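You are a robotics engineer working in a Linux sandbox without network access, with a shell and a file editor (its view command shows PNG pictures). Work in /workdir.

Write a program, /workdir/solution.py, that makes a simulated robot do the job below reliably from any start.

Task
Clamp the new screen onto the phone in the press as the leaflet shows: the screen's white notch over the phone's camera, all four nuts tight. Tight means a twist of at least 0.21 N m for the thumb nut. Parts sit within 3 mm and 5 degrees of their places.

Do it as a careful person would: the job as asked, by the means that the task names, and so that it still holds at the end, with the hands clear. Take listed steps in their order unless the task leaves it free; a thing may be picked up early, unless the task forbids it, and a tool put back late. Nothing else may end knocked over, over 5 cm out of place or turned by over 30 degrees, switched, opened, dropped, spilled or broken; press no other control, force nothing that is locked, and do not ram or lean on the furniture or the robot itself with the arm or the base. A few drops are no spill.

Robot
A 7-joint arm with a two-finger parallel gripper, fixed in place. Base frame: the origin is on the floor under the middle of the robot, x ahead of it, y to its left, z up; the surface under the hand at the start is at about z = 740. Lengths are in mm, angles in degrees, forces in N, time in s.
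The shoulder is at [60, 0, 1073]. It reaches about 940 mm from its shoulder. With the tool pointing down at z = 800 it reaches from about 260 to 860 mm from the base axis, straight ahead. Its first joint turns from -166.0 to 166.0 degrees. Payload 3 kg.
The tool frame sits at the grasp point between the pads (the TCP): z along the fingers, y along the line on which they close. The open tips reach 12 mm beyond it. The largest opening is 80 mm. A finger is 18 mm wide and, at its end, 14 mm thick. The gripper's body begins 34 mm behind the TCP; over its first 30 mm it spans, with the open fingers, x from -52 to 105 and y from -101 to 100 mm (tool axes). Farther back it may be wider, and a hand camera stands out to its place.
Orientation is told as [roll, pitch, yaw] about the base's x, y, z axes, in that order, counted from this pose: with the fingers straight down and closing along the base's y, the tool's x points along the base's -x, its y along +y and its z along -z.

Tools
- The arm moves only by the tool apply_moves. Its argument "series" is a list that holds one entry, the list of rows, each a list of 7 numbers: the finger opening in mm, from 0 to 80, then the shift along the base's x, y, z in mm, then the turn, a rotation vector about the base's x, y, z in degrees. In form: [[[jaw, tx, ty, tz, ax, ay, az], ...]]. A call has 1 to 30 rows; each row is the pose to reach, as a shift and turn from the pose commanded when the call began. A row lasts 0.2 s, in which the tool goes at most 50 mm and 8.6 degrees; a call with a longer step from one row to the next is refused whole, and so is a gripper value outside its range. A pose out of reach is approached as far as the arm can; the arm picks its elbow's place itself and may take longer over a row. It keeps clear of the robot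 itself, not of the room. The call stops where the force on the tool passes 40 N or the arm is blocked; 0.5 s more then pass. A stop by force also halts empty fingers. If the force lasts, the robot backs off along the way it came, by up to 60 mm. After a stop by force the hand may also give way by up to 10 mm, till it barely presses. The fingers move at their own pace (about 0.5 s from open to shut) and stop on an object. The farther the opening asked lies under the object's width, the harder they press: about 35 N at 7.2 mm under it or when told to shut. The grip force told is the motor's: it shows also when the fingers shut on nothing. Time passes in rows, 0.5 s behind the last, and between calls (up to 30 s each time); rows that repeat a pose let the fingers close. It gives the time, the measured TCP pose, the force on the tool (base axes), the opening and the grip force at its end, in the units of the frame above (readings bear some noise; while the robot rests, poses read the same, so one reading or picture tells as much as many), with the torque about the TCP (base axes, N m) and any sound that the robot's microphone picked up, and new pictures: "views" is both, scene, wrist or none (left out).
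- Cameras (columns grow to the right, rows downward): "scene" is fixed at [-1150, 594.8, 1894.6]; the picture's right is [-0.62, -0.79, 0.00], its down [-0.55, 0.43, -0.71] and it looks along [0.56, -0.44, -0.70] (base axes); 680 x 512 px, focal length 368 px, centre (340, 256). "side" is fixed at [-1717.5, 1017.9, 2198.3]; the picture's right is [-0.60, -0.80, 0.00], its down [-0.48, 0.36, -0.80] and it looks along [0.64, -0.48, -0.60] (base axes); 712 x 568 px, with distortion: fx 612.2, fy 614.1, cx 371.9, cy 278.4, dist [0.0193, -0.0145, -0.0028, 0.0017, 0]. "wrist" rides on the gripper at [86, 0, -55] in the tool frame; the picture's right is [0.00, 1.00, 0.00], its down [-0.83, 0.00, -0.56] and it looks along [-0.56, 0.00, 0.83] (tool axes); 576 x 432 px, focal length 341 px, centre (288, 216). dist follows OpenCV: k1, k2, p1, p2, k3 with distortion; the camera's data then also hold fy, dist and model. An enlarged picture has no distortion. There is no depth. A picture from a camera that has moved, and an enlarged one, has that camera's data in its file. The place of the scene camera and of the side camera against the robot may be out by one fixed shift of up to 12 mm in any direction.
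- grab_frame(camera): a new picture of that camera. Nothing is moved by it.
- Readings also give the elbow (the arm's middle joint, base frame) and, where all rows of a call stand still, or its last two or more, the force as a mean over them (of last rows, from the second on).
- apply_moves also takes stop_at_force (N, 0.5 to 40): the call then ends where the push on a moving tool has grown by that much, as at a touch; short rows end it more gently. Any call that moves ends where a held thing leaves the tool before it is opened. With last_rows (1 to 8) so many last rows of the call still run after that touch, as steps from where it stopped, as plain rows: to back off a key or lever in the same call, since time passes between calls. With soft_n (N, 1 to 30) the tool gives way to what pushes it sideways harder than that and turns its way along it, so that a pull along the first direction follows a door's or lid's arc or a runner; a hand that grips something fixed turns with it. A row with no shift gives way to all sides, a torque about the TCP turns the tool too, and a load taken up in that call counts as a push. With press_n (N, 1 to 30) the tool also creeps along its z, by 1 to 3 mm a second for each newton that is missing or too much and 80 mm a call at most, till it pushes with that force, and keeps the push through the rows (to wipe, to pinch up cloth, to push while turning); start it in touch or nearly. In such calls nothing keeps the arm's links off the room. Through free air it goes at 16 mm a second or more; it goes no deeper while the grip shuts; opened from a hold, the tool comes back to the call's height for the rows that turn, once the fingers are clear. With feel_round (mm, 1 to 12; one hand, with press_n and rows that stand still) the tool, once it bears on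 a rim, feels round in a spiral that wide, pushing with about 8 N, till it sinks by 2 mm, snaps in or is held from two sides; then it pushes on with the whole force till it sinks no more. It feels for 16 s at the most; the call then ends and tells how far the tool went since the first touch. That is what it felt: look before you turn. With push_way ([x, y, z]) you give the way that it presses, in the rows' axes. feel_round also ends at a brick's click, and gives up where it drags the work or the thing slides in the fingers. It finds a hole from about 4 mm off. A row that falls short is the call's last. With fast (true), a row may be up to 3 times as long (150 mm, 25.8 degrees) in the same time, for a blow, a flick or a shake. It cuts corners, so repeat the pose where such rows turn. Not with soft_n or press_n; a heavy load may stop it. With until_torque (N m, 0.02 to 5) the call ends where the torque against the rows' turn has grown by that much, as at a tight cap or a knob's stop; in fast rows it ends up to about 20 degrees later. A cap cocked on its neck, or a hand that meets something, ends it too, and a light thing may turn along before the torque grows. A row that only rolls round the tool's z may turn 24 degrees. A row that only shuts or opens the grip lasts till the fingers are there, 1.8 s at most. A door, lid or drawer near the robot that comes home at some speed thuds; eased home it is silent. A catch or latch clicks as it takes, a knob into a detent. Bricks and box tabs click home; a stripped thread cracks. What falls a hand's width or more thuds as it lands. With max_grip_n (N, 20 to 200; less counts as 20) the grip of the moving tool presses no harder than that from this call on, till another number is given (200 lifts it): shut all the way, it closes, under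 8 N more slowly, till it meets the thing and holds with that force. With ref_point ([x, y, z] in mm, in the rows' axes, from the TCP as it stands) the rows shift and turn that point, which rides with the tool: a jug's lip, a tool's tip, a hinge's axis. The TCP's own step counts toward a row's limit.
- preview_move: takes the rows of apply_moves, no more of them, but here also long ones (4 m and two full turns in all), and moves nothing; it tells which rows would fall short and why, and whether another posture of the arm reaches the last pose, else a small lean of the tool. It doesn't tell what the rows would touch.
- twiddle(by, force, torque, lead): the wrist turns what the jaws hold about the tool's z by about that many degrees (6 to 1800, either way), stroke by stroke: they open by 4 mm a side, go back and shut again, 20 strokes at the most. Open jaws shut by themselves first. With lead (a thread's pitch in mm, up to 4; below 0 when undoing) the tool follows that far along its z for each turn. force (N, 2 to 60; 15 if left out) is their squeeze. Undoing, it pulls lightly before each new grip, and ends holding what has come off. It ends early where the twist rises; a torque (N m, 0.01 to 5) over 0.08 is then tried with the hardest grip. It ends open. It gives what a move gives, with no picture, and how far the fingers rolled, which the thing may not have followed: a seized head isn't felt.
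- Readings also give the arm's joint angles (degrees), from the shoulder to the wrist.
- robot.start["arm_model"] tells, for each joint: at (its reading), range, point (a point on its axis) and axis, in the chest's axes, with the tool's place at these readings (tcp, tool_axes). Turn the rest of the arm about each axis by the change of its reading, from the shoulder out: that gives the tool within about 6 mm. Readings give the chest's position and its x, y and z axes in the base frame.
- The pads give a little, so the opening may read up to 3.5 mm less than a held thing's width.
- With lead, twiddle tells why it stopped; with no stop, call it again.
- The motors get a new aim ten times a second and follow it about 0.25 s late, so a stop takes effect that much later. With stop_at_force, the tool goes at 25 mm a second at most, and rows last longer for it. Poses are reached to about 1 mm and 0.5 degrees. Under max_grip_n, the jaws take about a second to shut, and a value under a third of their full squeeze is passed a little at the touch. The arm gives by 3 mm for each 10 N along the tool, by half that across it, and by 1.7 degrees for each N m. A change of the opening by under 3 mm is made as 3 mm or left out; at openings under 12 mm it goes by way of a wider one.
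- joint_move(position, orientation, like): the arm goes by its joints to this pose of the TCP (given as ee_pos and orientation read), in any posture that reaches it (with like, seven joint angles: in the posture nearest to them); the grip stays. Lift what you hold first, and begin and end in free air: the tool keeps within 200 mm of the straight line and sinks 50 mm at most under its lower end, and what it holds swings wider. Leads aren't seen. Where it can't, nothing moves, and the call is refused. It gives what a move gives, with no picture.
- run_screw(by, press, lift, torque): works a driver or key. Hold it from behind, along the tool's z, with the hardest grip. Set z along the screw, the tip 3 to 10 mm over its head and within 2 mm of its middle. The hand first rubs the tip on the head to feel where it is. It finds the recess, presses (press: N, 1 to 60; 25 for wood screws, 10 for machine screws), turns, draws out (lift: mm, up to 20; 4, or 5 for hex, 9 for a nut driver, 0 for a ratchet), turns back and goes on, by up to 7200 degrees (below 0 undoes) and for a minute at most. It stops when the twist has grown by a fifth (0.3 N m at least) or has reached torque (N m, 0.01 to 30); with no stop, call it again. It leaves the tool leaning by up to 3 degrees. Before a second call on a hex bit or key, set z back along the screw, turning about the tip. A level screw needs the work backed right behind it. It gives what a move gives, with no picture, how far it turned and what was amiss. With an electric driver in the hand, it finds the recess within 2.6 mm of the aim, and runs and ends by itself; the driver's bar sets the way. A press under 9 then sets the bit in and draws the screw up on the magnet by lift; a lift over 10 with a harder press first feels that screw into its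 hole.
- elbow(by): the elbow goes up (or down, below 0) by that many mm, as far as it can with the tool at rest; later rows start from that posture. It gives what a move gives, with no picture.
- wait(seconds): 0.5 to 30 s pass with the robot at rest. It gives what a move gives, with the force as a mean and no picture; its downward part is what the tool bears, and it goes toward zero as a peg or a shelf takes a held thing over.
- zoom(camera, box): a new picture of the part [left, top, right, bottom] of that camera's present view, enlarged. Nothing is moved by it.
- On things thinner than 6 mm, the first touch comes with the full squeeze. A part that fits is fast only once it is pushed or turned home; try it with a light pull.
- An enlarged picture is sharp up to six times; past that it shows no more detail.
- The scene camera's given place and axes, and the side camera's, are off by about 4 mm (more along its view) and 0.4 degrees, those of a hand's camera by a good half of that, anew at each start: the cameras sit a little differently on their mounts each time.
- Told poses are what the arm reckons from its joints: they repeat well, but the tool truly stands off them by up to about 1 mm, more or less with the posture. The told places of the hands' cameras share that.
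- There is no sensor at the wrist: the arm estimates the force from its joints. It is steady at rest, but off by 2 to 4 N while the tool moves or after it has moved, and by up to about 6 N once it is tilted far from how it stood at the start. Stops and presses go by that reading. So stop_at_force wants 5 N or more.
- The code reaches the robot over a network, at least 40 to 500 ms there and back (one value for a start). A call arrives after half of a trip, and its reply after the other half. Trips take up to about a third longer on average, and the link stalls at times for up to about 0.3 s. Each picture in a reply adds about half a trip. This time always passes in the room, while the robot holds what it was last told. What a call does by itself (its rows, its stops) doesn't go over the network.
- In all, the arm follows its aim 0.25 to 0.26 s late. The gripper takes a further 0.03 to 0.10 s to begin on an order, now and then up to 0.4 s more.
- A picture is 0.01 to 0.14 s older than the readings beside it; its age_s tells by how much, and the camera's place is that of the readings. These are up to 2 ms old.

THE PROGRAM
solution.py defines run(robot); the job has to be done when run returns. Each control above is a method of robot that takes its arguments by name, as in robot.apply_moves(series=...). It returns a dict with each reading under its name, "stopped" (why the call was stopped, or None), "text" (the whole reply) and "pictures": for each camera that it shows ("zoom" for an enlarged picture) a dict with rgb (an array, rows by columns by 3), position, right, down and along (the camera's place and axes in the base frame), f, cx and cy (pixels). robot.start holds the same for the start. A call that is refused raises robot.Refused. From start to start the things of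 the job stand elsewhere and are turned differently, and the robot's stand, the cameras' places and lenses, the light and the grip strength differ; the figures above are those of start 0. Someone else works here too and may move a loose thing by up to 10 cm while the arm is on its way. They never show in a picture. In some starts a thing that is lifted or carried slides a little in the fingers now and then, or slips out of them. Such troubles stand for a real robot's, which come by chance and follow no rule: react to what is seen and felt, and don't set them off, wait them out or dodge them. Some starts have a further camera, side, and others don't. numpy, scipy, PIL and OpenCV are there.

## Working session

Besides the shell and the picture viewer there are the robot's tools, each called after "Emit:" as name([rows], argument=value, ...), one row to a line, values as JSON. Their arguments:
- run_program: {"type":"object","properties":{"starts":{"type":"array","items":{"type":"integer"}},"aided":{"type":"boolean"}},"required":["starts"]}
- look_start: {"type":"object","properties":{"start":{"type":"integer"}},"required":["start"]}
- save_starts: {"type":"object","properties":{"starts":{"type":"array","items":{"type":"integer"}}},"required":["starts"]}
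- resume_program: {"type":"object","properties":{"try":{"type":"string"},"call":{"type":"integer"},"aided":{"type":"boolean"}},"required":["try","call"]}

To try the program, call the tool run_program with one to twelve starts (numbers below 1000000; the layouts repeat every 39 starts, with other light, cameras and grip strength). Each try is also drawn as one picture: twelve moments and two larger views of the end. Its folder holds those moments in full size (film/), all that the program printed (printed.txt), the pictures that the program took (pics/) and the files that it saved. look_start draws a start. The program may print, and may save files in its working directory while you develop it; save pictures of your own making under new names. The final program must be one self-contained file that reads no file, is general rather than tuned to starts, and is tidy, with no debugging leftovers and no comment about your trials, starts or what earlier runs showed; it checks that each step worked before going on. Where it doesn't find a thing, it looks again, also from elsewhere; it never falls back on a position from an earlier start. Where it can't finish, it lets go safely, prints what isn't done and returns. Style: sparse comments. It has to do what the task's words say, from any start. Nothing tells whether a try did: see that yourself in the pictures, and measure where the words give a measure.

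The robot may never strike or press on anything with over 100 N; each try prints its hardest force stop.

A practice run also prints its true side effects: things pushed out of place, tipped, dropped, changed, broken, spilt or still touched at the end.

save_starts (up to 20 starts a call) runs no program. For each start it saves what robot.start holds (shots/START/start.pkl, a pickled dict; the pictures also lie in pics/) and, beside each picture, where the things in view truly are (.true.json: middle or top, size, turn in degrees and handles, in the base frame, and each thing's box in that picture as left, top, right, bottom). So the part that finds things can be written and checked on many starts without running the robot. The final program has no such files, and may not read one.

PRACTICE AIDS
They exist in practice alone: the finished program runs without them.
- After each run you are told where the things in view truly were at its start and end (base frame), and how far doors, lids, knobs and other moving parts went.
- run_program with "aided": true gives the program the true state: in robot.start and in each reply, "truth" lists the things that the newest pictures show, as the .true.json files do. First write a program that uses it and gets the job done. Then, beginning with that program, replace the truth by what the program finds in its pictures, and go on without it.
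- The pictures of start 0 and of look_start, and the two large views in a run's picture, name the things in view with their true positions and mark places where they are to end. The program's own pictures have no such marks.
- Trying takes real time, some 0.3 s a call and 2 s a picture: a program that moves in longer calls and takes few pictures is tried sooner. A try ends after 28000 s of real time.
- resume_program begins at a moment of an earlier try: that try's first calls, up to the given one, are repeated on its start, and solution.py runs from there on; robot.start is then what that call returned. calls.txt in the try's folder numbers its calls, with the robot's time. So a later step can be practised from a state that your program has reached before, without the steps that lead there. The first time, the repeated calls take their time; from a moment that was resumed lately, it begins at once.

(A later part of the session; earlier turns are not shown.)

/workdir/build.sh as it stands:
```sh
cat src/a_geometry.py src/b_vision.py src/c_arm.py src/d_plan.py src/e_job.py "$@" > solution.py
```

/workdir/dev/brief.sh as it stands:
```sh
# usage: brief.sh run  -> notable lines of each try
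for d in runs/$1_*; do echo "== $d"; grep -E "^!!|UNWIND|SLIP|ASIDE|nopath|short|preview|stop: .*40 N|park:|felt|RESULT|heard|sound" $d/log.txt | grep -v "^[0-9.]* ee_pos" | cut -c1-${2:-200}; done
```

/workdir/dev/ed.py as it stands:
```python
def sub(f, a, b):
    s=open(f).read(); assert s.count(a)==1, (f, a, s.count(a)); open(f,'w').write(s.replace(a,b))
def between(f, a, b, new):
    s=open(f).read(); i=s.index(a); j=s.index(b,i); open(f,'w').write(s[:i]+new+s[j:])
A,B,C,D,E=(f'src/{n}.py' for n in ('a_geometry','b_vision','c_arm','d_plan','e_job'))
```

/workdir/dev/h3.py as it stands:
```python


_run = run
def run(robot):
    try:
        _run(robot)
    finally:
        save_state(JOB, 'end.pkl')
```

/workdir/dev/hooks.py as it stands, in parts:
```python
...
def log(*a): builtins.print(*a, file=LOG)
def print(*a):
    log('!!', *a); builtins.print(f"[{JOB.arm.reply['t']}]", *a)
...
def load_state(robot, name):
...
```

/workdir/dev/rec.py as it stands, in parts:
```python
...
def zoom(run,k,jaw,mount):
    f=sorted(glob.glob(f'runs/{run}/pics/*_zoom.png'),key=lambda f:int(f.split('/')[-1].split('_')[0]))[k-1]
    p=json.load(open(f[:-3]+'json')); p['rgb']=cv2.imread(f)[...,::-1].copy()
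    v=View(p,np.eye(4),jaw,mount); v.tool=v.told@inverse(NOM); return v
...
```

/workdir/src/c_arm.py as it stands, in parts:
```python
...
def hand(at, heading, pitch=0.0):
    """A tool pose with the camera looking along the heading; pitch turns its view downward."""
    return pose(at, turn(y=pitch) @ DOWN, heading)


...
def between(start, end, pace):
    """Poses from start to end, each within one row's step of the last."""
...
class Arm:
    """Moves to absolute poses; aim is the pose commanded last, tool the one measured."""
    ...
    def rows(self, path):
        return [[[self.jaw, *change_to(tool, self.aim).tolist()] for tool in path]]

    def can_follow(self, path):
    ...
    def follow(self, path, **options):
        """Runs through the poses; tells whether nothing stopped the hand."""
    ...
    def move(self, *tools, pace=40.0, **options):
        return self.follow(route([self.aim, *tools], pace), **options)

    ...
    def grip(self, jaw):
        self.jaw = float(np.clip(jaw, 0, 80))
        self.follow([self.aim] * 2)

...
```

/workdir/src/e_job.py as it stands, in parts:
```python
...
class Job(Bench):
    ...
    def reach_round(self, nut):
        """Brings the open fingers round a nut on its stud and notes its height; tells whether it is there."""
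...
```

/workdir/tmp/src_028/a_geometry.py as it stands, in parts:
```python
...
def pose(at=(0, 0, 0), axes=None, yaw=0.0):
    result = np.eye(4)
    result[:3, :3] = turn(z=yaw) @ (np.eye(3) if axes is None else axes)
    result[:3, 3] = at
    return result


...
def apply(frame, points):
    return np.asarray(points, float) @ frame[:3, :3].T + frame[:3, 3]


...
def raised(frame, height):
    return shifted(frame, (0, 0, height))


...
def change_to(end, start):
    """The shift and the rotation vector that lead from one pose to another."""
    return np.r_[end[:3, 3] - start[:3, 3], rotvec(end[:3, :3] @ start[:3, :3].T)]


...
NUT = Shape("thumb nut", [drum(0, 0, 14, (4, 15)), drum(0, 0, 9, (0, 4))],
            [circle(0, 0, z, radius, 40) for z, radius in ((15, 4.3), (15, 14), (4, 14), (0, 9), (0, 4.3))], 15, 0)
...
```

```bash
cd /workdir && python3 - <<'EOF'
exec(open('dev/ed.py').read())
sub(C,'''        return [[[self.jaw, *change_to(tool, self.aim).tolist()] for tool in path]]
''','''        changes = np.array([change_to(tool, self.aim) for tool in path])
        for last, this in zip(changes[:, 3:], changes[1:, 3:]):
            if np.linalg.norm(this - last) > 180:  # the turn has passed a half circle
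                this *= 1 - 360 / np.linalg.norm(this)
        return [[[self.jaw, *change] for change in changes.tolist()]]
''')
EOF
grep -n -B12 -A14 "did not get hold" runs/030_start10/log.txt | cut -c1-260; echo; grep -n -B6 -A8 "did not get hold" runs/030_start11/log.txt | cut -c1-260; echo;  grep -n -B8 -A6 "has moved in" runs/030_start8/log.txt | cut -c1-260
```

```text
68-321.3   down: off [ 0.12  0.19 -0.24] [-0.13 -0.18 -0.17] F [-1.2, 0.6, 1.6] w 70.0 0.1 q7 -84.5 
69-322.8   gripped: off [ 0.02  0.29 -0.04] [-0.13 -0.18 -0.17] F [-2.0, 0.4, 0.9] w 53.1 25.2 q7 -84.5 
70-330.7   held: match 1.00 at [364.85 477.63 820.94] moved [0.26 0.46 0.59] [-0.2  -0.06 -0.02] err [-0.15  0.63  1.94] yaw -160 tilt 0 #43
71-330.7   base: match 0.86 at [364.33 476.73 774.97] moved [-0.45 -0.14  0.45] [0.   0.   0.13] err [0.33 0.73 1.97] yaw 20 tilt 0 #44
72-338.1   seated: off [0.43 0.01 1.07] [ 0.1  -0.59 -0.26] F [-0.8, -0.1, 4.3] w 53.1 24.3 q7 22.2 
73-343.9   check: match 1.00 at [364.89 476.47 775.87] moved [ 0.56 -0.26 -0.09] [ 0.15 -0.31 -0.23] err [-0.11  0.47  1.87] yaw -160 tilt 0 #45
74-saved state7.pkl 343.9
75-347.9 parts: bridge[716, 302, 760]0.96/4 bridge[457, 393, 763]0.99 nut[607, 299, 755]0.99 nut[531, 391, 755]0.98 nut[443, 259, 755]0.97 nut[508, 281, 755]0.95
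76-347.9 PLAN clamp bridge cost 2.2 tips [ 0.   0.  23.8] pitch 0 tilt 0 open 36 twist 4 wd 478
77-353.2   hover: match 0.97 at [456.19 393.5  763.34] moved [-0.39  0.17 -0.06] [-0.  -0.   0.1] err [0.19 1.5  1.34] yaw -41 tilt 0 #47
78-359.4   down: off [0.31 0.2  0.06] [ 0.07  0.08 -0.18] F [-2.1, 0.1, 1.7] w 36.0 0.1 q7 -19.1 
79-360.9   gripped: off [0.21 0.2  0.06] [0.07 0.08 0.12] F [-2.7, 0.1, 2.6] w 0.0 19.6 q7 -19.3 
80:!! Trying again: the fingers did not get hold of the clamp bridge.
81-379.2 parts: bridge[406, 314, 764]0.89 bridge[406, 314, 764]0.89 bridge[406, 314, 764]0.88
82-379.2 parts: bridge[716, 302, 760]0.96/4 nut[607, 299, 755]0.99 nut[508, 281, 755]0.98 nut[443, 259, 755]0.98 nut[531, 391, 755]0.94 bridge[406, 314, 764]0.88
83-379.2 PLAN clamp bridge cost 2.2 tips [ 0.   0.  23.8] pitch 0 tilt 0 open 36 twist 7 wd 388
84-394.5   hover: match 0.97 at [405.65 313.68 763.39] moved [ 0.02 -0.42 -0.16] [ 0.   -0.    0.09] err [0.65 0.68 1.39] yaw -41 tilt 0 #51
85-400.7   down: off [ 0.25  0.22 -0.49] [-0.05 -0.22  0.05] F [-1.4, 1.1, 0.9] w 35.6 0.1 q7 -28.6 
86-402.1   gripped: off [ 0.15  0.22 -0.39] [-0.05 -0.22  0.05] F [-1.8, 0.3, 0.5] w 21.4 25.0 q7 -28.6 
87-403.9     stop: stopped in row 4: the held thing left the tool; the commanded pose is now the measured one [405.8, 313.6, 797.9] [-0.5, 1.4, -1.9]
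88-403.9 SLIP [405.8 313.6 797.9] w 0.0 stopped in row 4: the held thing left the tool; the commanded pose is now the measured one
89-!! Trying again: the clamp bridge slipped out of the fingers.
90-419.7 parts: bridge[406, 313, 764]0.91 bridge[406, 313, 764]0.91 bridge[406, 313, 764]0.87
91-419.7 parts: bridge[716, 302, 760]0.96/4 nut[607, 299, 755]0.99 nut[531, 391, 755]0.94 nut[444, 259, 755]0.98 nut[508, 281, 755]0.97 bridge[406, 313, 764]0.91
92-419.7 PLAN clamp bridge cost 2.2 tips [ 0.   0.  23.8] pitch 0 tilt 0 open 36 twist 7 wd 387
93-419.7 UNWIND [102.3, -10.8, -62.4, 138.8, -27.2, 39.2, -122.6]
94-436.4   hover: match 0.97 at [405.63 313.44 763.42] moved [-0.23  0.26 -0.27] [ 0.   -0.    0.05] err [0.63 1.44 1.42] yaw -41 tilt 0 #55

96-saved state6.pkl 276.2
97-280.6 parts: nut[464, 85, 755]1.00 nut[348, 190, 756]0.99 bridge[449, 188, 764]0.94 bridge[195, 401, 764]0.93 pad[593, 347, 753]1.00 nut[638, 254, 755]0.99 nut[614, 187, 755]0.98
98-280.6 PLAN press pad cost 2.4 tips [0. 0. 2.] pitch 0 tilt 2 open 70 twist 86 wd 550
99-286.5   hover: match 1.00 at [592.55 346.58 753.32] moved [-0.42 -0.4  -0.11] [-0.39  2.44  0.18] err [0.55 0.58 2.32] yaw -61 tilt 0 #45
100-291.1     stop: stopped in row 5: the force on the tool changed by as much as was asked; the commanded pose now lies on the ro [593.1, 346.5, 768.1] [0.8, 1.3, -2.5]
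101-291.1   down: off [ 0.55 -0.08  5.78] [ 0.03  0.36 -0.27] F [0.8, 1.3, -2.5] w 70.0 0.1 q7 -90.5 stopped in row 5: the force on the tool changed by as much as was aske
102:!! Trying again: the fingers did not get hold of the press pad.
103-307.0 parts: pad[521, 369, 754]0.91 pad[521, 369, 754]0.90 pad[521, 369, 754]0.90
104-307.0 parts: nut[464, 85, 755]1.00 nut[348, 190, 756]0.99 bridge[449, 188, 764]0.94 bridge[195, 401, 764]0.93 nut[614, 187, 755]0.98 pad[521, 369, 753]0.94 nut[637, 255, 756]0.87
105-307.0 PLAN press pad cost 2.4 tips [0. 0. 2.] pitch 0 tilt 0 open 70 twist 81 wd 513
106-317.4   hover: match 1.00 at [521.09 368.3  753.46] moved [ 0.35 -0.4   0.23] [ 0.  0. -0.] err [1.09 1.3  2.46] yaw -61 tilt 0 #49
107-322.2   down: off [-0.09  0.    0.34] [-0.   -0.   -0.01] F [-0.3, 2.0, -1.3] w 70.0 0.0 q7 -88.1 
108-323.8   gripped: off [-0.19  0.    0.44] [-0.05  0.09 -0.01] F [-0.2, 0.6, -1.4] w 52.5 40.8 q7 -88.1 
109-329.9   held: match 1.00 at [360.91 502.31 822.29] moved [1.34 0.64 0.73] [ 0.35 -0.35  0.16] err [0.91 1.31 3.29] yaw -32 tilt 0 #50
110-329.9   base: match 0.83 at [360.35 501.85 775.47] moved [ 0.27 -0.09  0.08] [ 0. -0.  0.] err [1.35 0.85 2.47] yaw -32 tilt 0 #51

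98-saved state9.pkl 361.9
99-366.1 parts: nut[516, 266, 755]0.99 nut[552, 188, 755]0.97 nut[333, 155, 755]0.97 nut[451, 28, 751]0.97
100-366.1 PLAN thumb nut cost 1.3 tips [0.  0.  2.5] pitch 0 tilt 0 open 42 twist 30 wd 249
101-371.8   hover: match 1.00 at [332.95 155.17 754.53] moved [ 0.37 -0.12 -0.07] [-0.  0. -0.] err [-1.05 -0.83  1.53] yaw -84 tilt 0 #59
102-376.4   down: off [-0.45 -0.07 -0.43] [ 0.04 -0.14 -0.3 ] F [2.1, 0.6, -1.1] w 41.8 0.0 q7 -67.3 
103-377.5   gripped: off [-0.45 -0.07 -0.43] [ 0.04 -0.14 -0.3 ] F [2.0, 0.5, -1.1] w 26.8 32.8 q7 -67.3 
104-385.1   held: match 0.90 at [266.36 416.1  822.29] moved [-1.32  1.17 -0.04] [-0.2  -0.04  0.  ] err [-0.64  0.1   1.29] yaw -63 tilt 0 #60
105-385.1   base: match 0.89 at [255.57 463.01 774.31] moved [-0.14  0.02  0.09] [-0.    0.    0.02] err [-1.43  0.01  1.31] yaw -18 tilt 0 #61
106:!! Trying again: the thumb nut has moved in the fingers.
107-385.1   park: match 1.00 at [288.93 340.67 754.61] moved [0. 0. 0.] [0. 0. 0.]  #61
108-390.3   held: match 0.94 at [288.92 339.98 779.95] moved [ 0.27 -0.33  0.06] [ 0.18  0.11 -0.  ] err [-1.08 -0.02  0.95] yaw -70 tilt 0 #62
109-399.9 parts: nut[516, 266, 755]0.99 nut[552, 188, 755]0.97 nut[451, 28, 751]0.97 nut[289, 340, 755]0.96
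110-399.9 PLAN thumb nut cost 0.9 tips [0.  0.  2.5] pitch 0 tilt 0 open 42 twist 19 wd 339
111-405.1   hover: match 0.99 at [289.03 340.6  754.53] moved [-0.13  0.44 -0.08] [-0. -0. -0.] err [-0.97 -0.4   1.53] yaw -70 tilt 0 #64
112-409.9   down: off [ 0.47 -0.1  -0.13] [0.03 0.1  0.02] F [0.4, 0.5, -2.5] w 41.9 0.1 q7 -41.2 
```

```bash
cd /workdir && sh build.sh dev/hooks.py dev/h3.py && python3 - <<'EOF'
exec(open('dev/rec.py').read())
a=Arm.__new__(Arm); a.jaw=10; a.aim=hand((400,200,900),-40,10)
p=between(a.aim,hand((300,300,950),215,-20),30)
r=np.array(a.rows(p)[0]); print(r[::4,4:], np.abs(np.diff(r[:,4:],axis=0)).max())
EOF
```

```text
[[ -0.26  -0.34   3.64]
 [ -1.57  -3.58  32.77]
 [ -1.2   -7.56  61.84]
 [  1.15 -11.87  90.78]
 [  5.88 -16.06 119.5 ]
 [ 13.48 -19.48 147.84]
 [ 24.65 -21.24 175.54]
 [ 40.42 -19.87 202.05]
 [ 62.45 -12.83 226.16]] 7.392080366069095
```

Emit:
run_program(starts=[8,10,11,12], aided=true)

```text
start 8: the program ran to its end; ended at 1320 s after 455 calls; force stops 0; side effects: none; picture: runs/031_start8/film.png
truly, at the start (base frame, mm): press base middle [257.0, 463.0, 773.0], turned -18.0 degrees; corner guide middle [-92.0, 695.0, 756.0], turned 156.0 degrees; corner guide middle [106.0, 351.0, 756.0], turned 139.0 degrees; corner guide middle [1.0, 523.0, 756.0], turned -51.0 degrees; corner guide middle [-33.0, 564.0, 756.0], turned -112.0 degrees; screenless phone middle [146.0, 663.0, 750.0], turned -65.0 degrees; new screen middle [95.0, 583.0, 755.0], turned -45.0 degrees; rubber press pad middle [474.0, 354.0, 751.0], turned -48.0 degrees; clamp bridge middle [226.0, 269.0, 762.0], turned 62.0 degrees; clamp bridge middle [433.0, 171.0, 762.0], turned 30.0 degrees; thumb nut middle [553.0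, 188.0, 753.0], turned -59.0 degrees; thumb nut middle [334.0, 156.0, 753.0], turned -84.0 degrees; thumb nut middle [450.0, 28.0, 753.0], turned 177.0 degrees; thumb nut middle [518.0, 266.0, 753.0], turned 151.0 degrees; grey work mat middle [247.0, 431.0, 747.0], turned -45.0 degrees; screen press leaflet middle [517.0, 627.0, 873.0], turned -53.0 degrees
truly, at the end (base frame, mm): press base middle [255.0, 462.0, 773.0], turned -18.0 degrees; corner guide middle [206.0, 508.0, 768.0], turned 72.0 degrees; corner guide middle [188.0, 453.0, 768.0], turned 162.0 degrees; corner guide middle [321.0, 471.0, 768.0], turned -18.0 degrees; corner guide middle [304.0, 416.0, 768.0], turned -108.0 degrees; screenless phone middle [255.0, 462.0, 762.0], turned -18.0 degrees; new screen middle [255.0, 462.0, 768.0], turned -18.0 degrees; rubber press pad middle [254.0, 462.0, 774.0], turned -18.0 degrees; clamp bridge middle [280.0, 455.0, 774.0], turned 163.0 degrees; clamp bridge middle [230.0, 471.0, 774.0], turned -18.0 degrees; thumb nut middle [243.0, 510.0, 797.0], turned -16.0 degrees; thumb nut middle [267.0, 414.0, 797.0], turned -67.0 degrees; thumb nut middle [217.0, 430.0, 797.0], turned -140.0 degrees; thumb nut middle [292.0, 494.0, 797.0], turned 159.0 degrees; grey work mat middle [248.0, 431.0, 747.0], turned -45.0 degrees; screen press leaflet middle [517.0, 627.0, 873.0], turned -53.0 degrees
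[284.6] Trying again: the fingers did not get hold of the clamp bridge.
[1319.9] The screen is clamped and all four nuts are tight.

start 10: the program ran to its end; ended at 1425 s after 439 calls; force stops 0; side effects: none; picture: runs/031_start10/film.png
truly, at the start (base frame, mm): press base middle [364.0, 476.0, 773.0], turned 20.0 degrees; corner guide middle [217.0, 512.0, 756.0], turned 15.0 degrees; corner guide middle [172.0, 615.0, 756.0], turned -61.0 degrees; corner guide middle [84.0, 681.0, 756.0], turned 51.0 degrees; corner guide middle [-46.0, 701.0, 756.0], turned 43.0 degrees; screenless phone middle [267.0, 769.0, 750.0], turned 133.0 degrees; new screen middle [202.0, 689.0, 755.0], turned -45.0 degrees; rubber press pad middle [639.0, 422.0, 751.0], turned -61.0 degrees; clamp bridge middle [456.0, 392.0, 762.0], turned -41.0 degrees; clamp bridge middle [716.0, 301.0, 759.0], turned -131.0 degrees; thumb nut middle [607.0, 298.0, 753.0], turned -43.0 degrees; thumb nut middle [508.0, 280.0, 753.0], turned 65.0 degrees; thumb nut middle [443.0, 258.0, 753.0], turned -80.0 degrees; thumb nut middle [530.0, 390.0, 753.0], turned 163.0 degrees
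truly, at the end (base frame, mm): press base middle [363.0, 476.0, 773.0], turned 20.0 degrees; corner guide middle [430.0, 469.0, 768.0], turned -68.0 degrees; corner guide middle [316.0, 428.0, 768.0], turned -160.0 degrees; corner guide middle [411.0, 523.0, 768.0], turned 20.0 degrees; corner guide middle [297.0, 482.0, 768.0], turned 110.0 degrees; screenless phone middle [363.0, 475.0, 762.0], turned 20.0 degrees; new screen middle [362.0, 476.0, 768.0], turned 19.0 degrees; rubber press pad middle [363.0, 476.0, 774.0], turned -160.0 degrees; clamp bridge middle [339.0, 467.0, 774.0], turned 20.0 degrees; clamp bridge middle [388.0, 484.0, 774.0], turned 19.0 degrees; thumb nut middle [402.0, 445.0, 797.0], turned -43.0 degrees; thumb nut middle [353.0, 428.0, 797.0], turned 76.0 degrees; thumb nut middle [325.0, 507.0, 797.0], turned -72.0 degrees; thumb nut middle [374.0, 524.0, 797.0], turned 165.0 degrees; grey work mat middle [354.0, 537.0, 747.0], turned -45.0 degrees; screen press leaflet middle [515.0, 830.0, 873.0], turned -40.0 degrees
[238.6] Trying again: the phone slipped out of the fingers.
[1424.4] The screen is clamped and all four nuts are tight.

start 11: the program ran to its end; ended at 1314 s after 458 calls; force stops 0; side effects: none; picture: runs/031_start11/film.png
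truly, at the start (base frame, mm): press base middle [359.0, 501.0, 773.0], turned -32.0 degrees; corner guide middle [207.0, 501.0, 756.0], turned -136.0 degrees; corner guide middle [53.0, 698.0, 756.0], turned 175.0 degrees; corner guide middle [115.0, 395.0, 756.0], turned -68.0 degrees; corner guide middle [45.0, 626.0, 756.0], turned -175.0 degrees; screenless phone middle [240.0, 658.0, 750.0], turned -41.0 degrees; new screen middle [166.0, 583.0, 755.0], turned -45.0 degrees; rubber press pad middle [592.0, 346.0, 751.0], turned -61.0 degrees; clamp bridge middle [194.0, 400.0, 762.0], turned 64.0 degrees; clamp bridge middle [448.0, 186.0, 762.0], turned -83.0 degrees; thumb nut middle [462.0, 83.0, 753.0], turned -72.0 degrees; thumb nut middle [636.0, 253.0, 753.0], turned 15.0 degrees; thumb nut middle [346.0, 188.0, 753.0], turned -76.0 degrees; thumb nut middle [613.0, 186.0, 753.0], turned -138.0 degrees; grey work mat middle [318.0, 431.0, 747.0], turned -45.0 degrees
truly, at the end (base frame, mm): press base middle [358.0, 501.0, 773.0], turned -32.0 degrees; corner guide middle [424.0, 492.0, 768.0], turned -32.0 degrees; corner guide middle [291.0, 508.0, 768.0], turned 149.0 degrees; corner guide middle [322.0, 557.0, 768.0], turned 58.0 degrees; corner guide middle [394.0, 444.0, 768.0], turned -122.0 degrees; screenless phone middle [358.0, 500.0, 762.0], turned -32.0 degrees; new screen middle [359.0, 500.0, 768.0], turned -32.0 degrees; rubber press pad middle [358.0, 500.0, 774.0], turned -32.0 degrees; clamp bridge middle [381.0, 487.0, 774.0], turned -32.0 degrees; clamp bridge middle [336.0, 514.0, 774.0], turned -32.0 degrees; thumb nut middle [402.0, 522.0, 797.0], turned -32.0 degrees; thumb nut middle [314.0, 479.0, 797.0], turned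 59.0 degrees; thumb nut middle [358.0, 451.0, 797.0], turned -75.0 degrees; thumb nut middle [358.0, 550.0, 797.0], turned -102.0 degrees; grey work mat middle [318.0, 431.0, 747.0], turned -45.0 degrees; screen press leaflet middle [471.0, 725.0, 873.0], turned -47.0 degrees
[50.5] Trying again: the corner guide is not where it was.
[1313.6] The screen is clamped and all four nuts are tight.

start 12: the program ran to its end; ended at 1504 s after 458 calls; force stops 0; side effects: none; picture: runs/031_start12/film.png
truly, at the start (base frame, mm): press base middle [413.0, 513.0, 773.0], turned -164.0 degrees; corner guide middle [-31.0, 684.0, 756.0], turned 111.0 degrees; corner guide middle [155.0, 649.0, 756.0], turned 94.0 degrees; corner guide middle [237.0, 507.0, 756.0], turned -129.0 degrees; corner guide middle [141.0, 517.0, 756.0], turned -112.0 degrees; screenless phone middle [292.0, 762.0, 750.0], turned 60.0 degrees; new screen middle [237.0, 654.0, 755.0], turned -45.0 degrees; rubber press pad middle [687.0, 404.0, 751.0], turned 44.0 degrees; clamp bridge middle [387.0, 332.0, 762.0], turned 37.0 degrees; clamp bridge middle [641.0, 188.0, 759.0], turned 40.0 degrees; thumb nut middle [445.0, 255.0, 753.0], turned 69.0 degrees; thumb nut middle [677.0, 274.0, 753.0], turned -35.0 degrees; thumb nut middle [626.0, 317.0, 753.0], turned 79.0 degrees; thumb nut middle [699.0, 226.0, 753.0], turned -137.0 degrees; grey work mat middle [389.0, 502.0, 747.0], turned -45.0 degrees
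truly, at the end (base frame, mm): press base middle [412.0, 512.0, 773.0], turned -164.0 degrees; corner guide middle [463.0, 556.0, 768.0], turned 16.0 degrees; corner guide middle [478.0, 501.0, 768.0], turned -74.0 degrees; corner guide middle [362.0, 468.0, 768.0], turned -164.0 degrees; corner guide middle [346.0, 524.0, 768.0], turned 106.0 degrees; screenless phone middle [412.0, 513.0, 762.0], turned 16.0 degrees; new screen middle [413.0, 513.0, 768.0], turned 16.0 degrees; rubber press pad middle [412.0, 513.0, 774.0], turned 16.0 degrees; clamp bridge middle [387.0, 506.0, 774.0], turned 17.0 degrees; clamp bridge middle [437.0, 520.0, 774.0], turned -164.0 degrees; thumb nut middle [426.0, 560.0, 797.0], turned 73.0 degrees; thumb nut middle [376.0, 546.0, 797.0], turned -31.0 degrees; thumb nut middle [399.0, 465.0, 797.0], turned 84.0 degrees; thumb nut middle [449.0, 479.0, 797.0], turned -131.0 degrees; grey work mat middle [389.0, 502.0, 747.0], turned -45.0 degrees; screen press leaflet middle [561.0, 771.0, 873.0], turned -46.0 degrees
[1504.3] The screen is clamped and all four nuts are tight.
```

```bash
cd /workdir; sh dev/brief.sh 031 260; tail -42 runs/031_start12/log.txt | grep -v "base:" | cut -c1-330 | sed 's/ee_pos.*torque: \[/T[/' 
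```

```text
== runs/031_start10
237.9 SLIP [363.6 475.2 832.5] w 45.2 None
!! Trying again: the phone slipped out of the fingers.
!! The screen is clamped and all four nuts are tight.
== runs/031_start11
!! Trying again: the corner guide is not where it was.
114.6 UNWIND [148.9, 22.9, -64.2, 156.1, -52.8, 4.0, 118.6]
!! The screen is clamped and all four nuts are tight.
== runs/031_start12
224.3   felt: off [-0.54  0.1  -0.54] [0.08 0.09 0.11] F [0.9, -0.1, 1.5] w 25.6 23.9 q7 27.5 stopped in row 6: it sank and bears again, or is held from two sides; 
!! The screen is clamped and all four nuts are tight.
== runs/031_start8
!! Trying again: the fingers did not get hold of the clamp bridge.
!! The screen is clamped and all four nuts are tight.
1272.0   nut: match 0.99 at [425.49 561.2  798.01] moved [-0.55 -0.15 -0.04] [-0.  0.  0.] err [-0.51  0.2   1.01] yaw 88 tilt 0 #91
1272.0 left -0.74
1291.0 T[0.01, 0.01, 0.03] | gripper_width: 42.2 | fingers rolled: 60.0 | strokes: 2
1297.4   nut: match 0.99 at [398.76 466.26 797.91] moved [-0.82  0.17 -0.06] [ 0.  0. -0.] err [-0.24  0.26  0.91] yaw 102 tilt 0 #92
1297.4 left -0.99
1313.6 T[0.21, -0.18, 0.02] | gripper_width: 42.6 | fingers rolled: 21.0 | strokes: 2 | stopped: the twist at the wrist rose to the torque asked for
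1320.4   nut: match 0.99 at [375.45 546.32 797.97] moved [-0.32 -0.04  0.01] [ 0. -0.  0.] err [-0.55  0.32  0.97] yaw -9 tilt 0 #93
1320.4 left -0.38
1336.6 T[0.07, -0.15, 0.08] | gripper_width: 39.5 | fingers rolled: 11.0 | strokes: 2 | stopped: the twist at the wrist rose to the torque asked for
1342.6   nut: match 0.98 at [448.43 480.08 798.32] moved [-0.25  0.22  0.29] [-0.  0. -0.] err [-0.57  0.08  1.32] yaw -121 tilt 0 #94
1342.6 left -0.53
1358.8 T[0.07, -0.2, 0.09] | gripper_width: 41.4 | fingers rolled: 11.0 | strokes: 2 | stopped: the twist at the wrist rose to the torque asked for
1365.2   nut: match 0.99 at [425.52 560.93 798.07] moved [-0.35  0.06  0.27] [ 0.  0. -0.] err [-0.48  0.93  1.07] yaw 74 tilt 0 #95
1365.2 left -0.48
1380.1 T[-0.29, -0.12, 0.01] | gripper_width: 39.5 | fingers rolled: 1.0 | strokes: 2 | stopped: the twist at the wrist rose to the torque asked for
1386.1   nut: match 0.98 at [398.32 465.95 797.64] moved [-0.37  0.19  0.26] [-0. -0.  0.] err [-0.68  0.95  0.64] yaw 85 tilt 0 #96
1386.1 left -0.72
1405.0 T[0.16, -0.11, 0.02] | gripper_width: 42.6 | fingers rolled: 60.0 | strokes: 2
1411.6   nut: match 0.96 at [398.36 465.52 797.86] moved [-0.33  0.15 -0.03] [-0. -0.  0.] err [-0.64  0.52  0.86] yaw 85 tilt 0 #97
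1411.6 left -0.74
1430.0 T[0.17, -0.1, 0.02] | gripper_width: 42.6 | fingers rolled: 60.0 | strokes: 2
1436.4   nut: match 0.99 at [398.36 465.65 797.87] moved [-0.32  0.21 -0.06] [-0.  0.  0.] err [-0.64  0.65  0.87] yaw 84 tilt 0 #98
1436.4 left -0.80
1453.7 T[0.4, -0.04, 0.09] | gripper_width: 41.4 | fingers rolled: 30.0 | strokes: 2 | stopped: the twist at the wrist rose to the torque asked for
1460.3   nut: match 0.99 at [375.14 545.88 798.13] moved [-0.29 -0.04  0.05] [-0. -0.  0.] err [-0.86 -0.12  1.13] yaw -31 tilt 0 #99
1460.3 left -0.33
1476.9 T[0.22, 0.02, 0.08] | gripper_width: 42.6 | fingers rolled: 17.0 | strokes: 2 | stopped: the twist at the wrist rose to the torque asked for
1483.1   nut: match 1.00 at [448.36 479.83 798.13] moved [-0.22  0.3  -0.07] [-0.  0. -0.] err [-0.64  0.83  1.13] yaw -129 tilt 0 #100
1483.1 left -0.60
1498.9 T[0.07, -0.05, 0.04] | gripper_width: 42.6 | fingers rolled: 11.0 | strokes: 2 | stopped: the twist at the wrist rose to the torque asked for
!! The screen is clamped and all four nuts are tight.
saved end.pkl 1504.3
```

View /workdir/runs/031_start12/film.png

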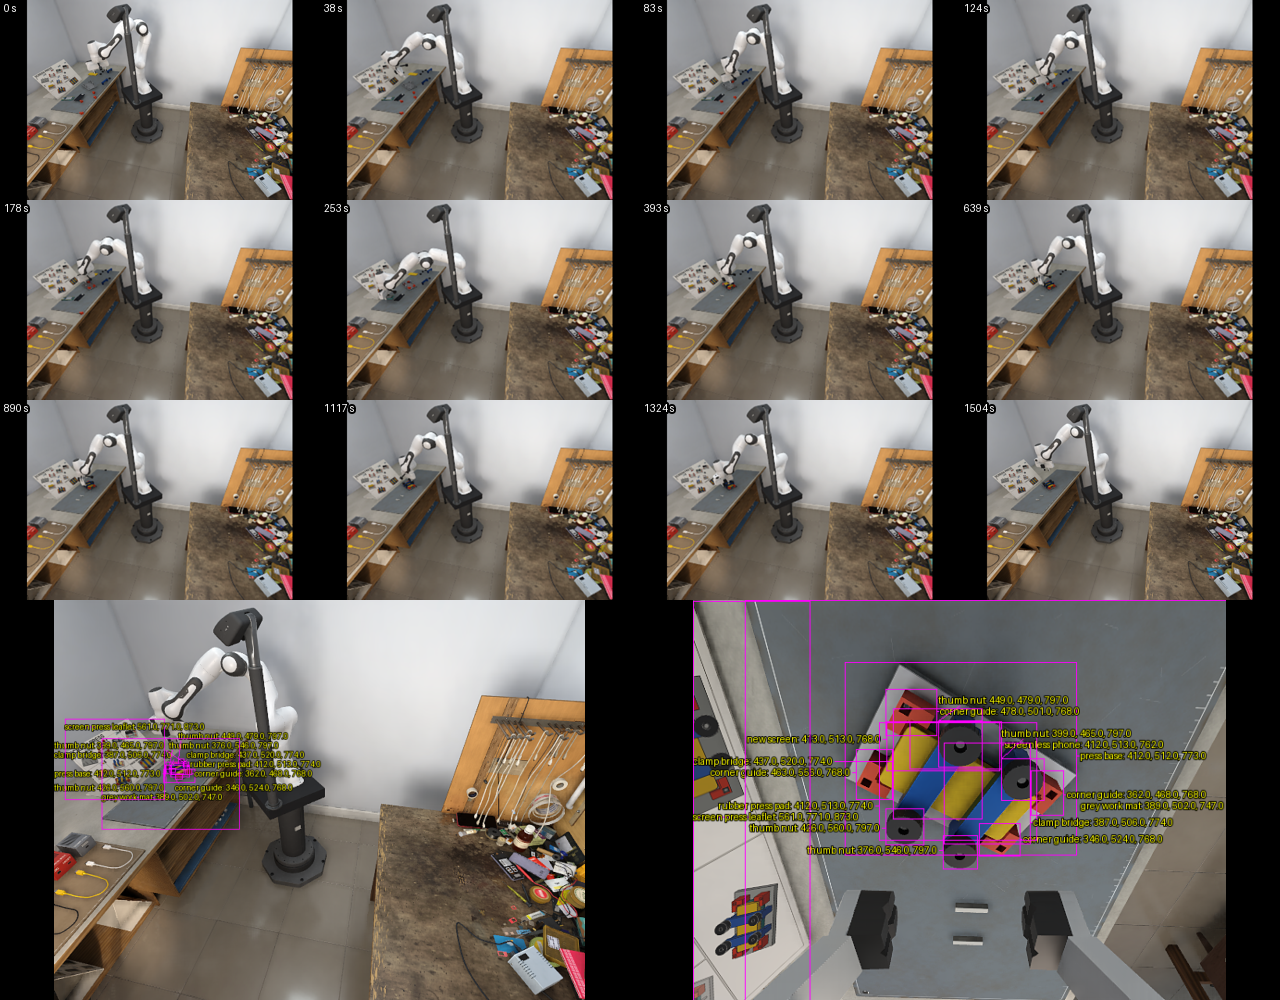

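```bash
cd /workdir && cat dev/tq.py; cat dev/nu.py; ls runs | tr '\n' ' '; grep -l "until_torque\|torque" dev/*.py
```

```text
import re,glob,sys
for f in sorted(glob.glob(f'runs/{sys.argv[1]}_*/log.txt')):
    L=open(f).read().split('\n'); out=[]; grip=None; on=False
    for l in L:
        m=re.search(r'gripped:.* w \S+ (\S+)',l)
        if m: grip=m.group(1)
        if l.startswith('torque'): out.append('| T'+l.split()[1])
        m=re.search(r'fingers rolled: (\S+) \| strokes: (\d+)',l)
        if m: out.append(f"r{float(m.group(1)):.0f}/{m.group(2)}"+('R' if 'rose' in l else '')+('!'+l.split('sound')[1][:30] if 'sound' in l else ''))
        m=re.search(r'nut: match.* yaw (\S+)',l)
        if m: out.append('y'+m.group(1))
    print(f.split('/')[1][4:],grip,' '.join(out))
import re,glob,sys
for f in sorted(g for a in sys.argv[1:] for g in glob.glob(f'runs/{a}_*/log.txt')):
    shape=None; out=None
    for l in open(f):
        m=re.match(r'\S+ PLAN (.*) cost',l)
        if m: shape=m.group(1).split()[-1]
        if shape!='nut': continue
        m=re.search(r'held: match (\S+).* err \[(.*?)\]',l)
        if m: h=[float(x) for x in m.group(2).split()]
        m=re.search(r'seated: off \[(.*?)\].* F \[(.*?)\] w (\S+) \S+ q7 (\S+)(.*)',l)
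        if m: out=f"{f.split('/')[1]:12} off {' '.join(f'{float(x):5.2f}' for x in m.group(1).split())} F {m.group(2):18} w {m.group(3)} {'40N' if '40 N' in m.group(5) else 'stop' if 'stop' in m.group(5) else '':4}"
        m=re.search(r'ee_pos: \[.*?, (\S+)\] .*torque: \[(.*?)\].*rolled: (\S+)',l)
        if m and out: out+=f' z {m.group(1)} T {m.group(2):20} r{m.group(3)}'
        m=re.search(r'check: match (\S+) at \[.*?\] moved \[(.*?)\]',l)
        if m and out: print(out,m.group(1),m.group(2).split()[2]); out=None
004_start3 005_start3 006_start18 007_start0 007_start24 008_start3 009_start0 009_start1 009_start13 009_start15 009_start16 009_start19 009_start2 009_start23 009_start24 009_start5 009_start7 009_start9 010_start3 011_start3 012_start3 013_start3 014_start0 014_start1 014_start13 014_start15 014_start16 014_start19 014_start2 014_start22 014_start23 014_start24 014_start5 014_start9 015_start24 016_start24 016_start9 017_start24 018_start0 018_start1 018_start13 018_start15 018_start16 018_start19 018_start2 018_start22 018_start23 018_start24 018_start5 018_start9 019_start0 019_start1 019_start2 019_start22 020_start0 021_start0 022_start3 022_start4 022_start6 022_start7 023_start4 024_start4 025_start3 026_start7 027_start6 028_start4 029_start0 030_start10 030_start11 030_start12 030_start8 031_start10 031_start11 031_start12 031_start8 dev/h6.py
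dev/lib.py
dev/nu.py
dev/tq.py
```

```bash
cd /workdir && python3 dev/tq.py 031; python3 dev/tq.py 019; cat dev/h6.py | head -40; grep -n "twiddle" runs/031_start12/calls.txt | tail -12; tail -3 runs/031_start12/calls.txt
```

```text
start10 24.6 r300/3 y-108 r1160/7 y176 r700/6R y179 r300/3 y6 r1170/7 y-86 r684/6R y-54 r300/3 y162 r1170/7 y72 r685/6R y92 r300/3 y29 r1170/7 y-66 r659/6R y-26 y179 r60/2 y92 r60/2 y-54 r11/2R y-27 r10/2R y166 r1/2R y76 r1/2R y-72 r1/2R y-42 r21/2R
start11 40.9 r300/3 y-2 r1170/7 y-94 r685/6R y-67 r300/3 y125 r1170/7 y34 r699/6R y65 r300/3 y-25 r1160/7 y-102 r701/6R y-84 r300/3 y35 r1160/7 y-51 r682/6R y-27 y-27 r11/2R y65 r17/2R y-84 r10/2R y-67 r11/2R y-33 r1/2R y54 r1/2R y-102 r0/2R y-75 r2/2R
start12 24.3 r300/3 y158 r1160/7 y84 r700/6R y88 r300/3 y158 r1170/7 y71 r685/6R y102 r300/3 y46 r1160/7 y-37 r714/6R y-9 r300/3 y-51 r1160/7 y-132 r714/6R y-121 y88 r60/2 y102 r21/2R y-9 r11/2R y-121 r11/2R y74 r1/2R y85 r60/2 y85 r60/2 y84 r30/2R y-31 r17/2R y-129 r11/2R
start8 33.5 r300/3 y1 r1170/7 y-99 r674/6R y-62 r300/3 y-127 r1170/7 y140 r685/6R y170 r300/3 y61 r1160/7 y-20 r698/6R y4 r300/3 y-61 r1160/7 y-128 r708/6R y-126 y171 r1/2R y-126 r41/2R y4 r60/2 y-61 r11/2R y161 r11/2R y-141 r1/2R y-15 r11/2R y-71 r9/2R
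start0 35.1 r300/3 y1 r1160/7 y-84 r675/6R y-64 r300/3 y130 r1170/7 y37 r699/6R y61 r300/3 y-180 r1170/7 y89 r685/6R y116 r300/3 y152 r1170/7 y61 r692/6R y92 y92 r2/2R y116 r10/2R y-63 r1/2R y62 r20/2R y72 r1/2R y109 r1/2R y-71 r12/2R y52 r2/2R
start1 31.8 r300/3 r300/3 y-126 r1160/7 y159 r714/6R y168 r300/3 y-106 r1160/7 y178 r707/6R y-171 r300/3 y144 r1160/7 y66 r714/6R y79 r300/3 y-136 r1160/7 y137 r674/6R y164 y164 r11/2R y169 r60/2 y-170 r22/2R y80 r44/2R y153 r13/2R y152 r2/2R y-178 r1/2R y63 r11/2R
start2 41.4 r300/3 y81 r1160/7 y-4 r686/6R y12 r300/4 y62 r1160/7 y-13 r707/6R y-12 r300/3 y-163 r1160/7 y125 r715/6R y119 r300/3 y-73 r1170/7 y-154 r699/6R y-129 y119 r1/2R y-129 r31/2R y12 r21/2R y-12 r1/2R y110 r2/2R y-143 r0/2R y5 r0/2R y-27 r1/2R
start22 20.9 r300/3 y-50 r1160/7 y-123 r700/6R y-111 r300/3 y84 r1160/7 y12 r700/6R y17 r300/3 y1 r1160/7 y-85 r689/6R y-71 r300/3 y65 r1160/7 y-14 r714/6R y-6 y-112 r60/2 y-71 r60/2 y16 r60/1 y-6 r1/2R y-121 r60/2 y-122 r31/2R y-77 r21/2R y6 r0/2R y-16 r11/2R

def run(robot):
    job = load_state(robot, '/workdir/runs/014_start24/state1.pkl'); arm = job.arm
    arm.jaw = 0.0; job.held_width = arm.width
    w = pose((422.17, 555.76, 820.75), yaw=156) @ pose(-GUIDE.middle)
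    job.held = Thing(GUIDE, inverse(arm.tool) @ w)
    seats = [pose((*(PEG - 6.5) * way, PLATE), yaw=bearing(way) - 45) for way in QUADRANTS]
    seat = min(seats, key=lambda s: apart(job.base.pose @ s, w)[0])
    at = lambda h: raised(job.base.pose @ seat @ inverse(job.held.pose), h - seat[2, 3])
    def txt(): return ' | '.join(l for l in arm.reply['text'].split('\n') if l.split(':')[0] not in ('t', 'ee_pos', 'orientation', 'torque', 'gripper_width', 'stopped', 'elbow', 'chest position', 'chest axes', 'force', 'grasp_force', 'joint angles', 'mean force'))[:250]
    for mode in ('f20', 'soft', 'feel'):
        for off in ((0, 0), (1, 0), (-1, 0), (0, 1), (0, -1), (2, 2)):
            arm.move(at(STUD_TOP + 10), pace=10.0); job.measure_hold()
            b = job.fit_base(job.base, [arm.picture(job.base.corners)]); d = change_to(b.pose, job.base.pose); job.base = b
            goal = landing(b.pose @ seat, inverse(job.held.pose)); o = b.pose[:3, :3] @ (*off, 0)
            arm.move(shifted(at(PEG_TOP + 3), o), pace=15.0); t = arm.reply['t']
            if mode == 'f20': arm.move(shifted(raised(goal, -1.5), o), pace=2.5, stop_at_force=20)
            if mode == 'soft': arm.move(shifted(raised(goal, -1.5), o), pace=1.0, stop_at_force=15, soft_n=3)
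            if mode == 'feel':
                arm.creep(shifted(raised(goal, -1.5), o))
                if arm.tool[2, 3] > goal[2, 3] + 1.5:
                    arm.note(robot.apply_moves(series=[[[0, 0, 0, 0, 0, 0, 0]] * 2], press_n=8, feel_round=3, push_way=[0, 0, -1]))
            log(mode, off, 'basemoved', d[[0, 1, 5]], 'end', (arm.tool - goal)[:3, 3] @ b.pose[:3, :3], 'F', np.array(arm.reply['force']) @ b.pose[:3, :3], f"{arm.reply['t'] - t:.1f}s", (arm.reply['stopped'] or '')[:60], txt())
            arm.move(raised(arm.tool, 14), pace=4.0)
384:384 1194.0 s twiddle
391:391 1257.0 s twiddle
402:402 1291.0 s twiddle
408:408 1313.6 s twiddle
414:414 1336.6 s twiddle
420:420 1358.8 s twiddle
426:426 1380.1 s twiddle
432:432 1405.0 s twiddle
438:438 1430.0 s twiddle
444:444 1453.7 s twiddle
450:450 1476.9 s twiddle
456:456 1498.9 s twiddle
456 1498.9 s twiddle
457 1502.0 s apply_moves
458 1504.3 s apply_moves
```

```bash
cd /workdir && cat > dev/h5.py <<'EOF'

def probe(robot, run, steps):
    job = load_state(robot, f'/workdir/runs/{run}/end.pkl'); arm = job.arm
    for nut in [p for p in job.built if p.shape is NUT]:
        job.reach_round(nut); at = apply(job.base.pose, nut.middle)
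        def read():
            r = robot.wait(seconds=0.5); z = robot.zoom(camera='wrist', box=[144, 216, 432, 432])
            near = [x for x in z['truth'] if 'nut' in x['name'] and np.linalg.norm(at - x['centre']) < 15]
            b = [x for x in z['truth'] if 'base' in x['name']]
            return f"{r['orientation'][2]:.1f}:T{r['torque'][2]:+.2f}/y{near[0]['yaw'] if near else '?'}/b{b[0]['yaw'] if b else '?'}"
        out = [read()]; arm.grip(0); out += [f"grip {arm.reply['grasp_force']}", read()]
        for s in steps:
            arm.follow([pose(arm.aim[:3, 3], arm.aim[:3, :3], -s)]); out.append(read())
        arm.grip(38); out.append(read()); log('PROBE', ' '.join(out))
        arm.move(raised(arm.aim, 30))
def run(robot): probe(robot, '031_start12', [2] * 8 + [-3] * 10)
EOF
sh build.sh dev/hooks.py dev/h5.py
```

```text
(no output)
```

Emit:
resume_program(try="031_start12", call=458, aided=true)

```text
start 12: the program ran to its end; ended at 1788 s after 268 calls; force stops 0; side effects: none; picture: runs/032_start12/film.png
truly, at the start (base frame, mm): press base middle [413.0, 513.0, 773.0], turned -164.0 degrees; corner guide middle [-31.0, 684.0, 756.0], turned 111.0 degrees; corner guide middle [155.0, 649.0, 756.0], turned 94.0 degrees; corner guide middle [237.0, 507.0, 756.0], turned -129.0 degrees; corner guide middle [141.0, 517.0, 756.0], turned -112.0 degrees; screenless phone middle [292.0, 762.0, 750.0], turned 60.0 degrees; new screen middle [237.0, 654.0, 755.0], turned -45.0 degrees; rubber press pad middle [687.0, 404.0, 751.0], turned 44.0 degrees; clamp bridge middle [387.0, 332.0, 762.0], turned 37.0 degrees; clamp bridge middle [641.0, 188.0, 759.0], turned 40.0 degrees; thumb nut middle [445.0, 255.0, 753.0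], turned 69.0 degrees; thumb nut middle [677.0, 274.0, 753.0], turned -35.0 degrees; thumb nut middle [626.0, 317.0, 753.0], turned 79.0 degrees; thumb nut middle [699.0, 226.0, 753.0], turned -137.0 degrees; grey work mat middle [389.0, 502.0, 747.0], turned -45.0 degrees
truly, at the end (base frame, mm): press base middle [412.0, 514.0, 773.0], turned -164.0 degrees; corner guide middle [462.0, 558.0, 768.0], turned 16.0 degrees; corner guide middle [478.0, 503.0, 768.0], turned -74.0 degrees; corner guide middle [362.0, 469.0, 768.0], turned -164.0 degrees; corner guide middle [346.0, 524.0, 768.0], turned 106.0 degrees; screenless phone middle [412.0, 514.0, 762.0], turned 16.0 degrees; new screen middle [412.0, 514.0, 768.0], turned 16.0 degrees; rubber press pad middle [412.0, 514.0, 774.0], turned 16.0 degrees; clamp bridge middle [386.0, 507.0, 774.0], turned 17.0 degrees; clamp bridge middle [437.0, 521.0, 774.0], turned -164.0 degrees; thumb nut middle [425.0, 561.0, 797.0], turned 88.0 degrees; thumb nut middle [375.0, 547.0, 797.0], turned 1.0 degrees; thumb nut middle [399.0, 466.0, 797.0], turned 85.0 degrees; thumb nut middle [449.0, 481.0, 797.0], turned -98.0 degrees; grey work mat middle [389.0, 502.0, 747.0], turned -45.0 degrees; screen press leaflet middle [561.0, 771.0, 873.0], turned -46.0 degrees
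```

```bash
cd /workdir; grep PROBE runs/032_start12/log.txt
```

```text
PROBE -172.9:T+0.13/y73.0/b-164.0 grip 24.3 -173.0:T+0.02/y73.0/b-164.0 -174.9:T+0.26/y73.0/b-164.0 -176.6:T+0.35/y73.0/b-164.0 -178.7:T+0.34/y72.0/b-164.0 179.5:T+0.27/y72.0/b-164.0 177.2:T+0.29/y72.0/b-164.0 175.4:T+0.28/y72.0/b-164.0 173.4:T+0.34/y71.0/b-164.0 171.2:T+0.25/y71.0/b-164.0 174.1:T+0.14/y71.0/b-164.0 177.2:T+0.25/y71.0/b-164.0 -179.9:T+0.30/y71.0/b-164.0 -177.2:T+0.11/y71.0/b-164.0 -174.3:T-0.09/y72.0/b-164.0 -171.5:T-0.06/y74.0/b-164.0 -168.4:T-0.36/y77.0/b-164.0 -165.3:T+0.03/y81.0/b-164.0 -162.4:T-0.13/y84.0/b-164.0 -159.1:T-0.03/y87.0/b-164.0 -159.1:T+0.08/y87.0/b-164.0
PROBE -175.8:T+0.18/y84.0/b-164.0 grip 25.0 -175.7:T+0.26/y84.0/b-164.0 -177.4:T+0.31/y83.0/b-164.0 -179.3:T+0.28/y83.0/b-164.0 178.5:T+0.21/y83.0/b-164.0 176.6:T+0.18/y83.0/b-164.0 174.5:T+0.16/y83.0/b-164.0 172.5:T+0.06/y83.0/b-164.0 170.5:T-0.03/y83.0/b-164.0 168.3:T+0.04/y83.0/b-164.0 171.3:T-0.04/y83.0/b-164.0 174.2:T+0.07/y83.0/b-164.0 177.5:T+0.03/y83.0/b-164.0 -179.7:T+0.12/y83.0/b-164.0 -177.0:T+0.03/y83.0/b-164.0 -173.4:T+0.22/y83.0/b-164.0 -170.6:T+0.13/y83.0/b-164.0 -167.6:T+0.30/y83.0/b-164.0 -164.8:T+0.17/y83.0/b-164.0 -161.9:T+0.02/y84.0/b-164.0 -161.9:T+0.16/y85.0/b-164.0
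PROBE -169.9:T+0.10/y-31.0/b-164.0 grip 24.4 -170.0:T+0.10/y-31.0/b-164.0 -171.6:T+0.11/y-31.0/b-164.0 -173.9:T+0.00/y-31.0/b-164.0 -175.7:T-0.06/y-31.0/b-164.0 -177.9:T-0.14/y-31.0/b-164.0 -179.9:T-0.12/y-31.0/b-164.0 177.8:T-0.12/y-31.0/b-164.0 176.1:T-0.10/y-31.0/b-164.0 174.0:T-0.20/y-30.0/b-164.0 176.7:T-0.11/y-28.0/b-164.0 179.9:T-0.28/y-24.0/b-164.0 -177.0:T-0.09/y-21.0/b-164.0 -174.1:T-0.10/y-18.0/b-164.0 -170.9:T+0.16/y-15.0/b-164.0 -167.8:T+0.18/y-11.0/b-164.0 -164.6:T+0.12/y-8.0/b-164.0 -161.8:T+0.17/y-5.0/b-164.0 -158.7:T+0.06/y-2.0/b-164.0 -156.0:T+0.11/y1.0/b-164.0 -156.1:T+0.12/y1.0/b-164.0
PROBE -178.7:T+0.01/y-131.0/b-164.0 grip 24.4 -178.8:T+0.04/y-131.0/b-164.0 179.2:T+0.00/y-131.0/b-164.0 177.5:T+0.09/y-131.0/b-164.0 175.3:T+0.09/y-131.0/b-164.0 173.1:T-0.02/y-130.0/b-164.0 171.2:T+0.06/y-130.0/b-164.0 169.1:T-0.09/y-130.0/b-164.0 167.0:T-0.03/y-130.0/b-164.0 165.2:T-0.16/y-130.0/b-164.0 167.7:T-0.21/y-128.0/b-164.0 170.9:T-0.04/y-125.0/b-164.0 173.9:T-0.10/y-122.0/b-164.0 177.1:T-0.13/y-118.0/b-164.0 179.8:T-0.01/y-115.0/b-164.0 -176.8:T+0.01/y-111.0/b-164.0 -173.8:T+0.07/y-107.0/b-164.0 -170.7:T+0.09/y-104.0/b-164.0 -167.8:T+0.09/y-101.0/b-164.0 -165.0:T+0.00/y-98.0/b-164.0 -164.5:T-0.02/y-98.0/b-164.0
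```

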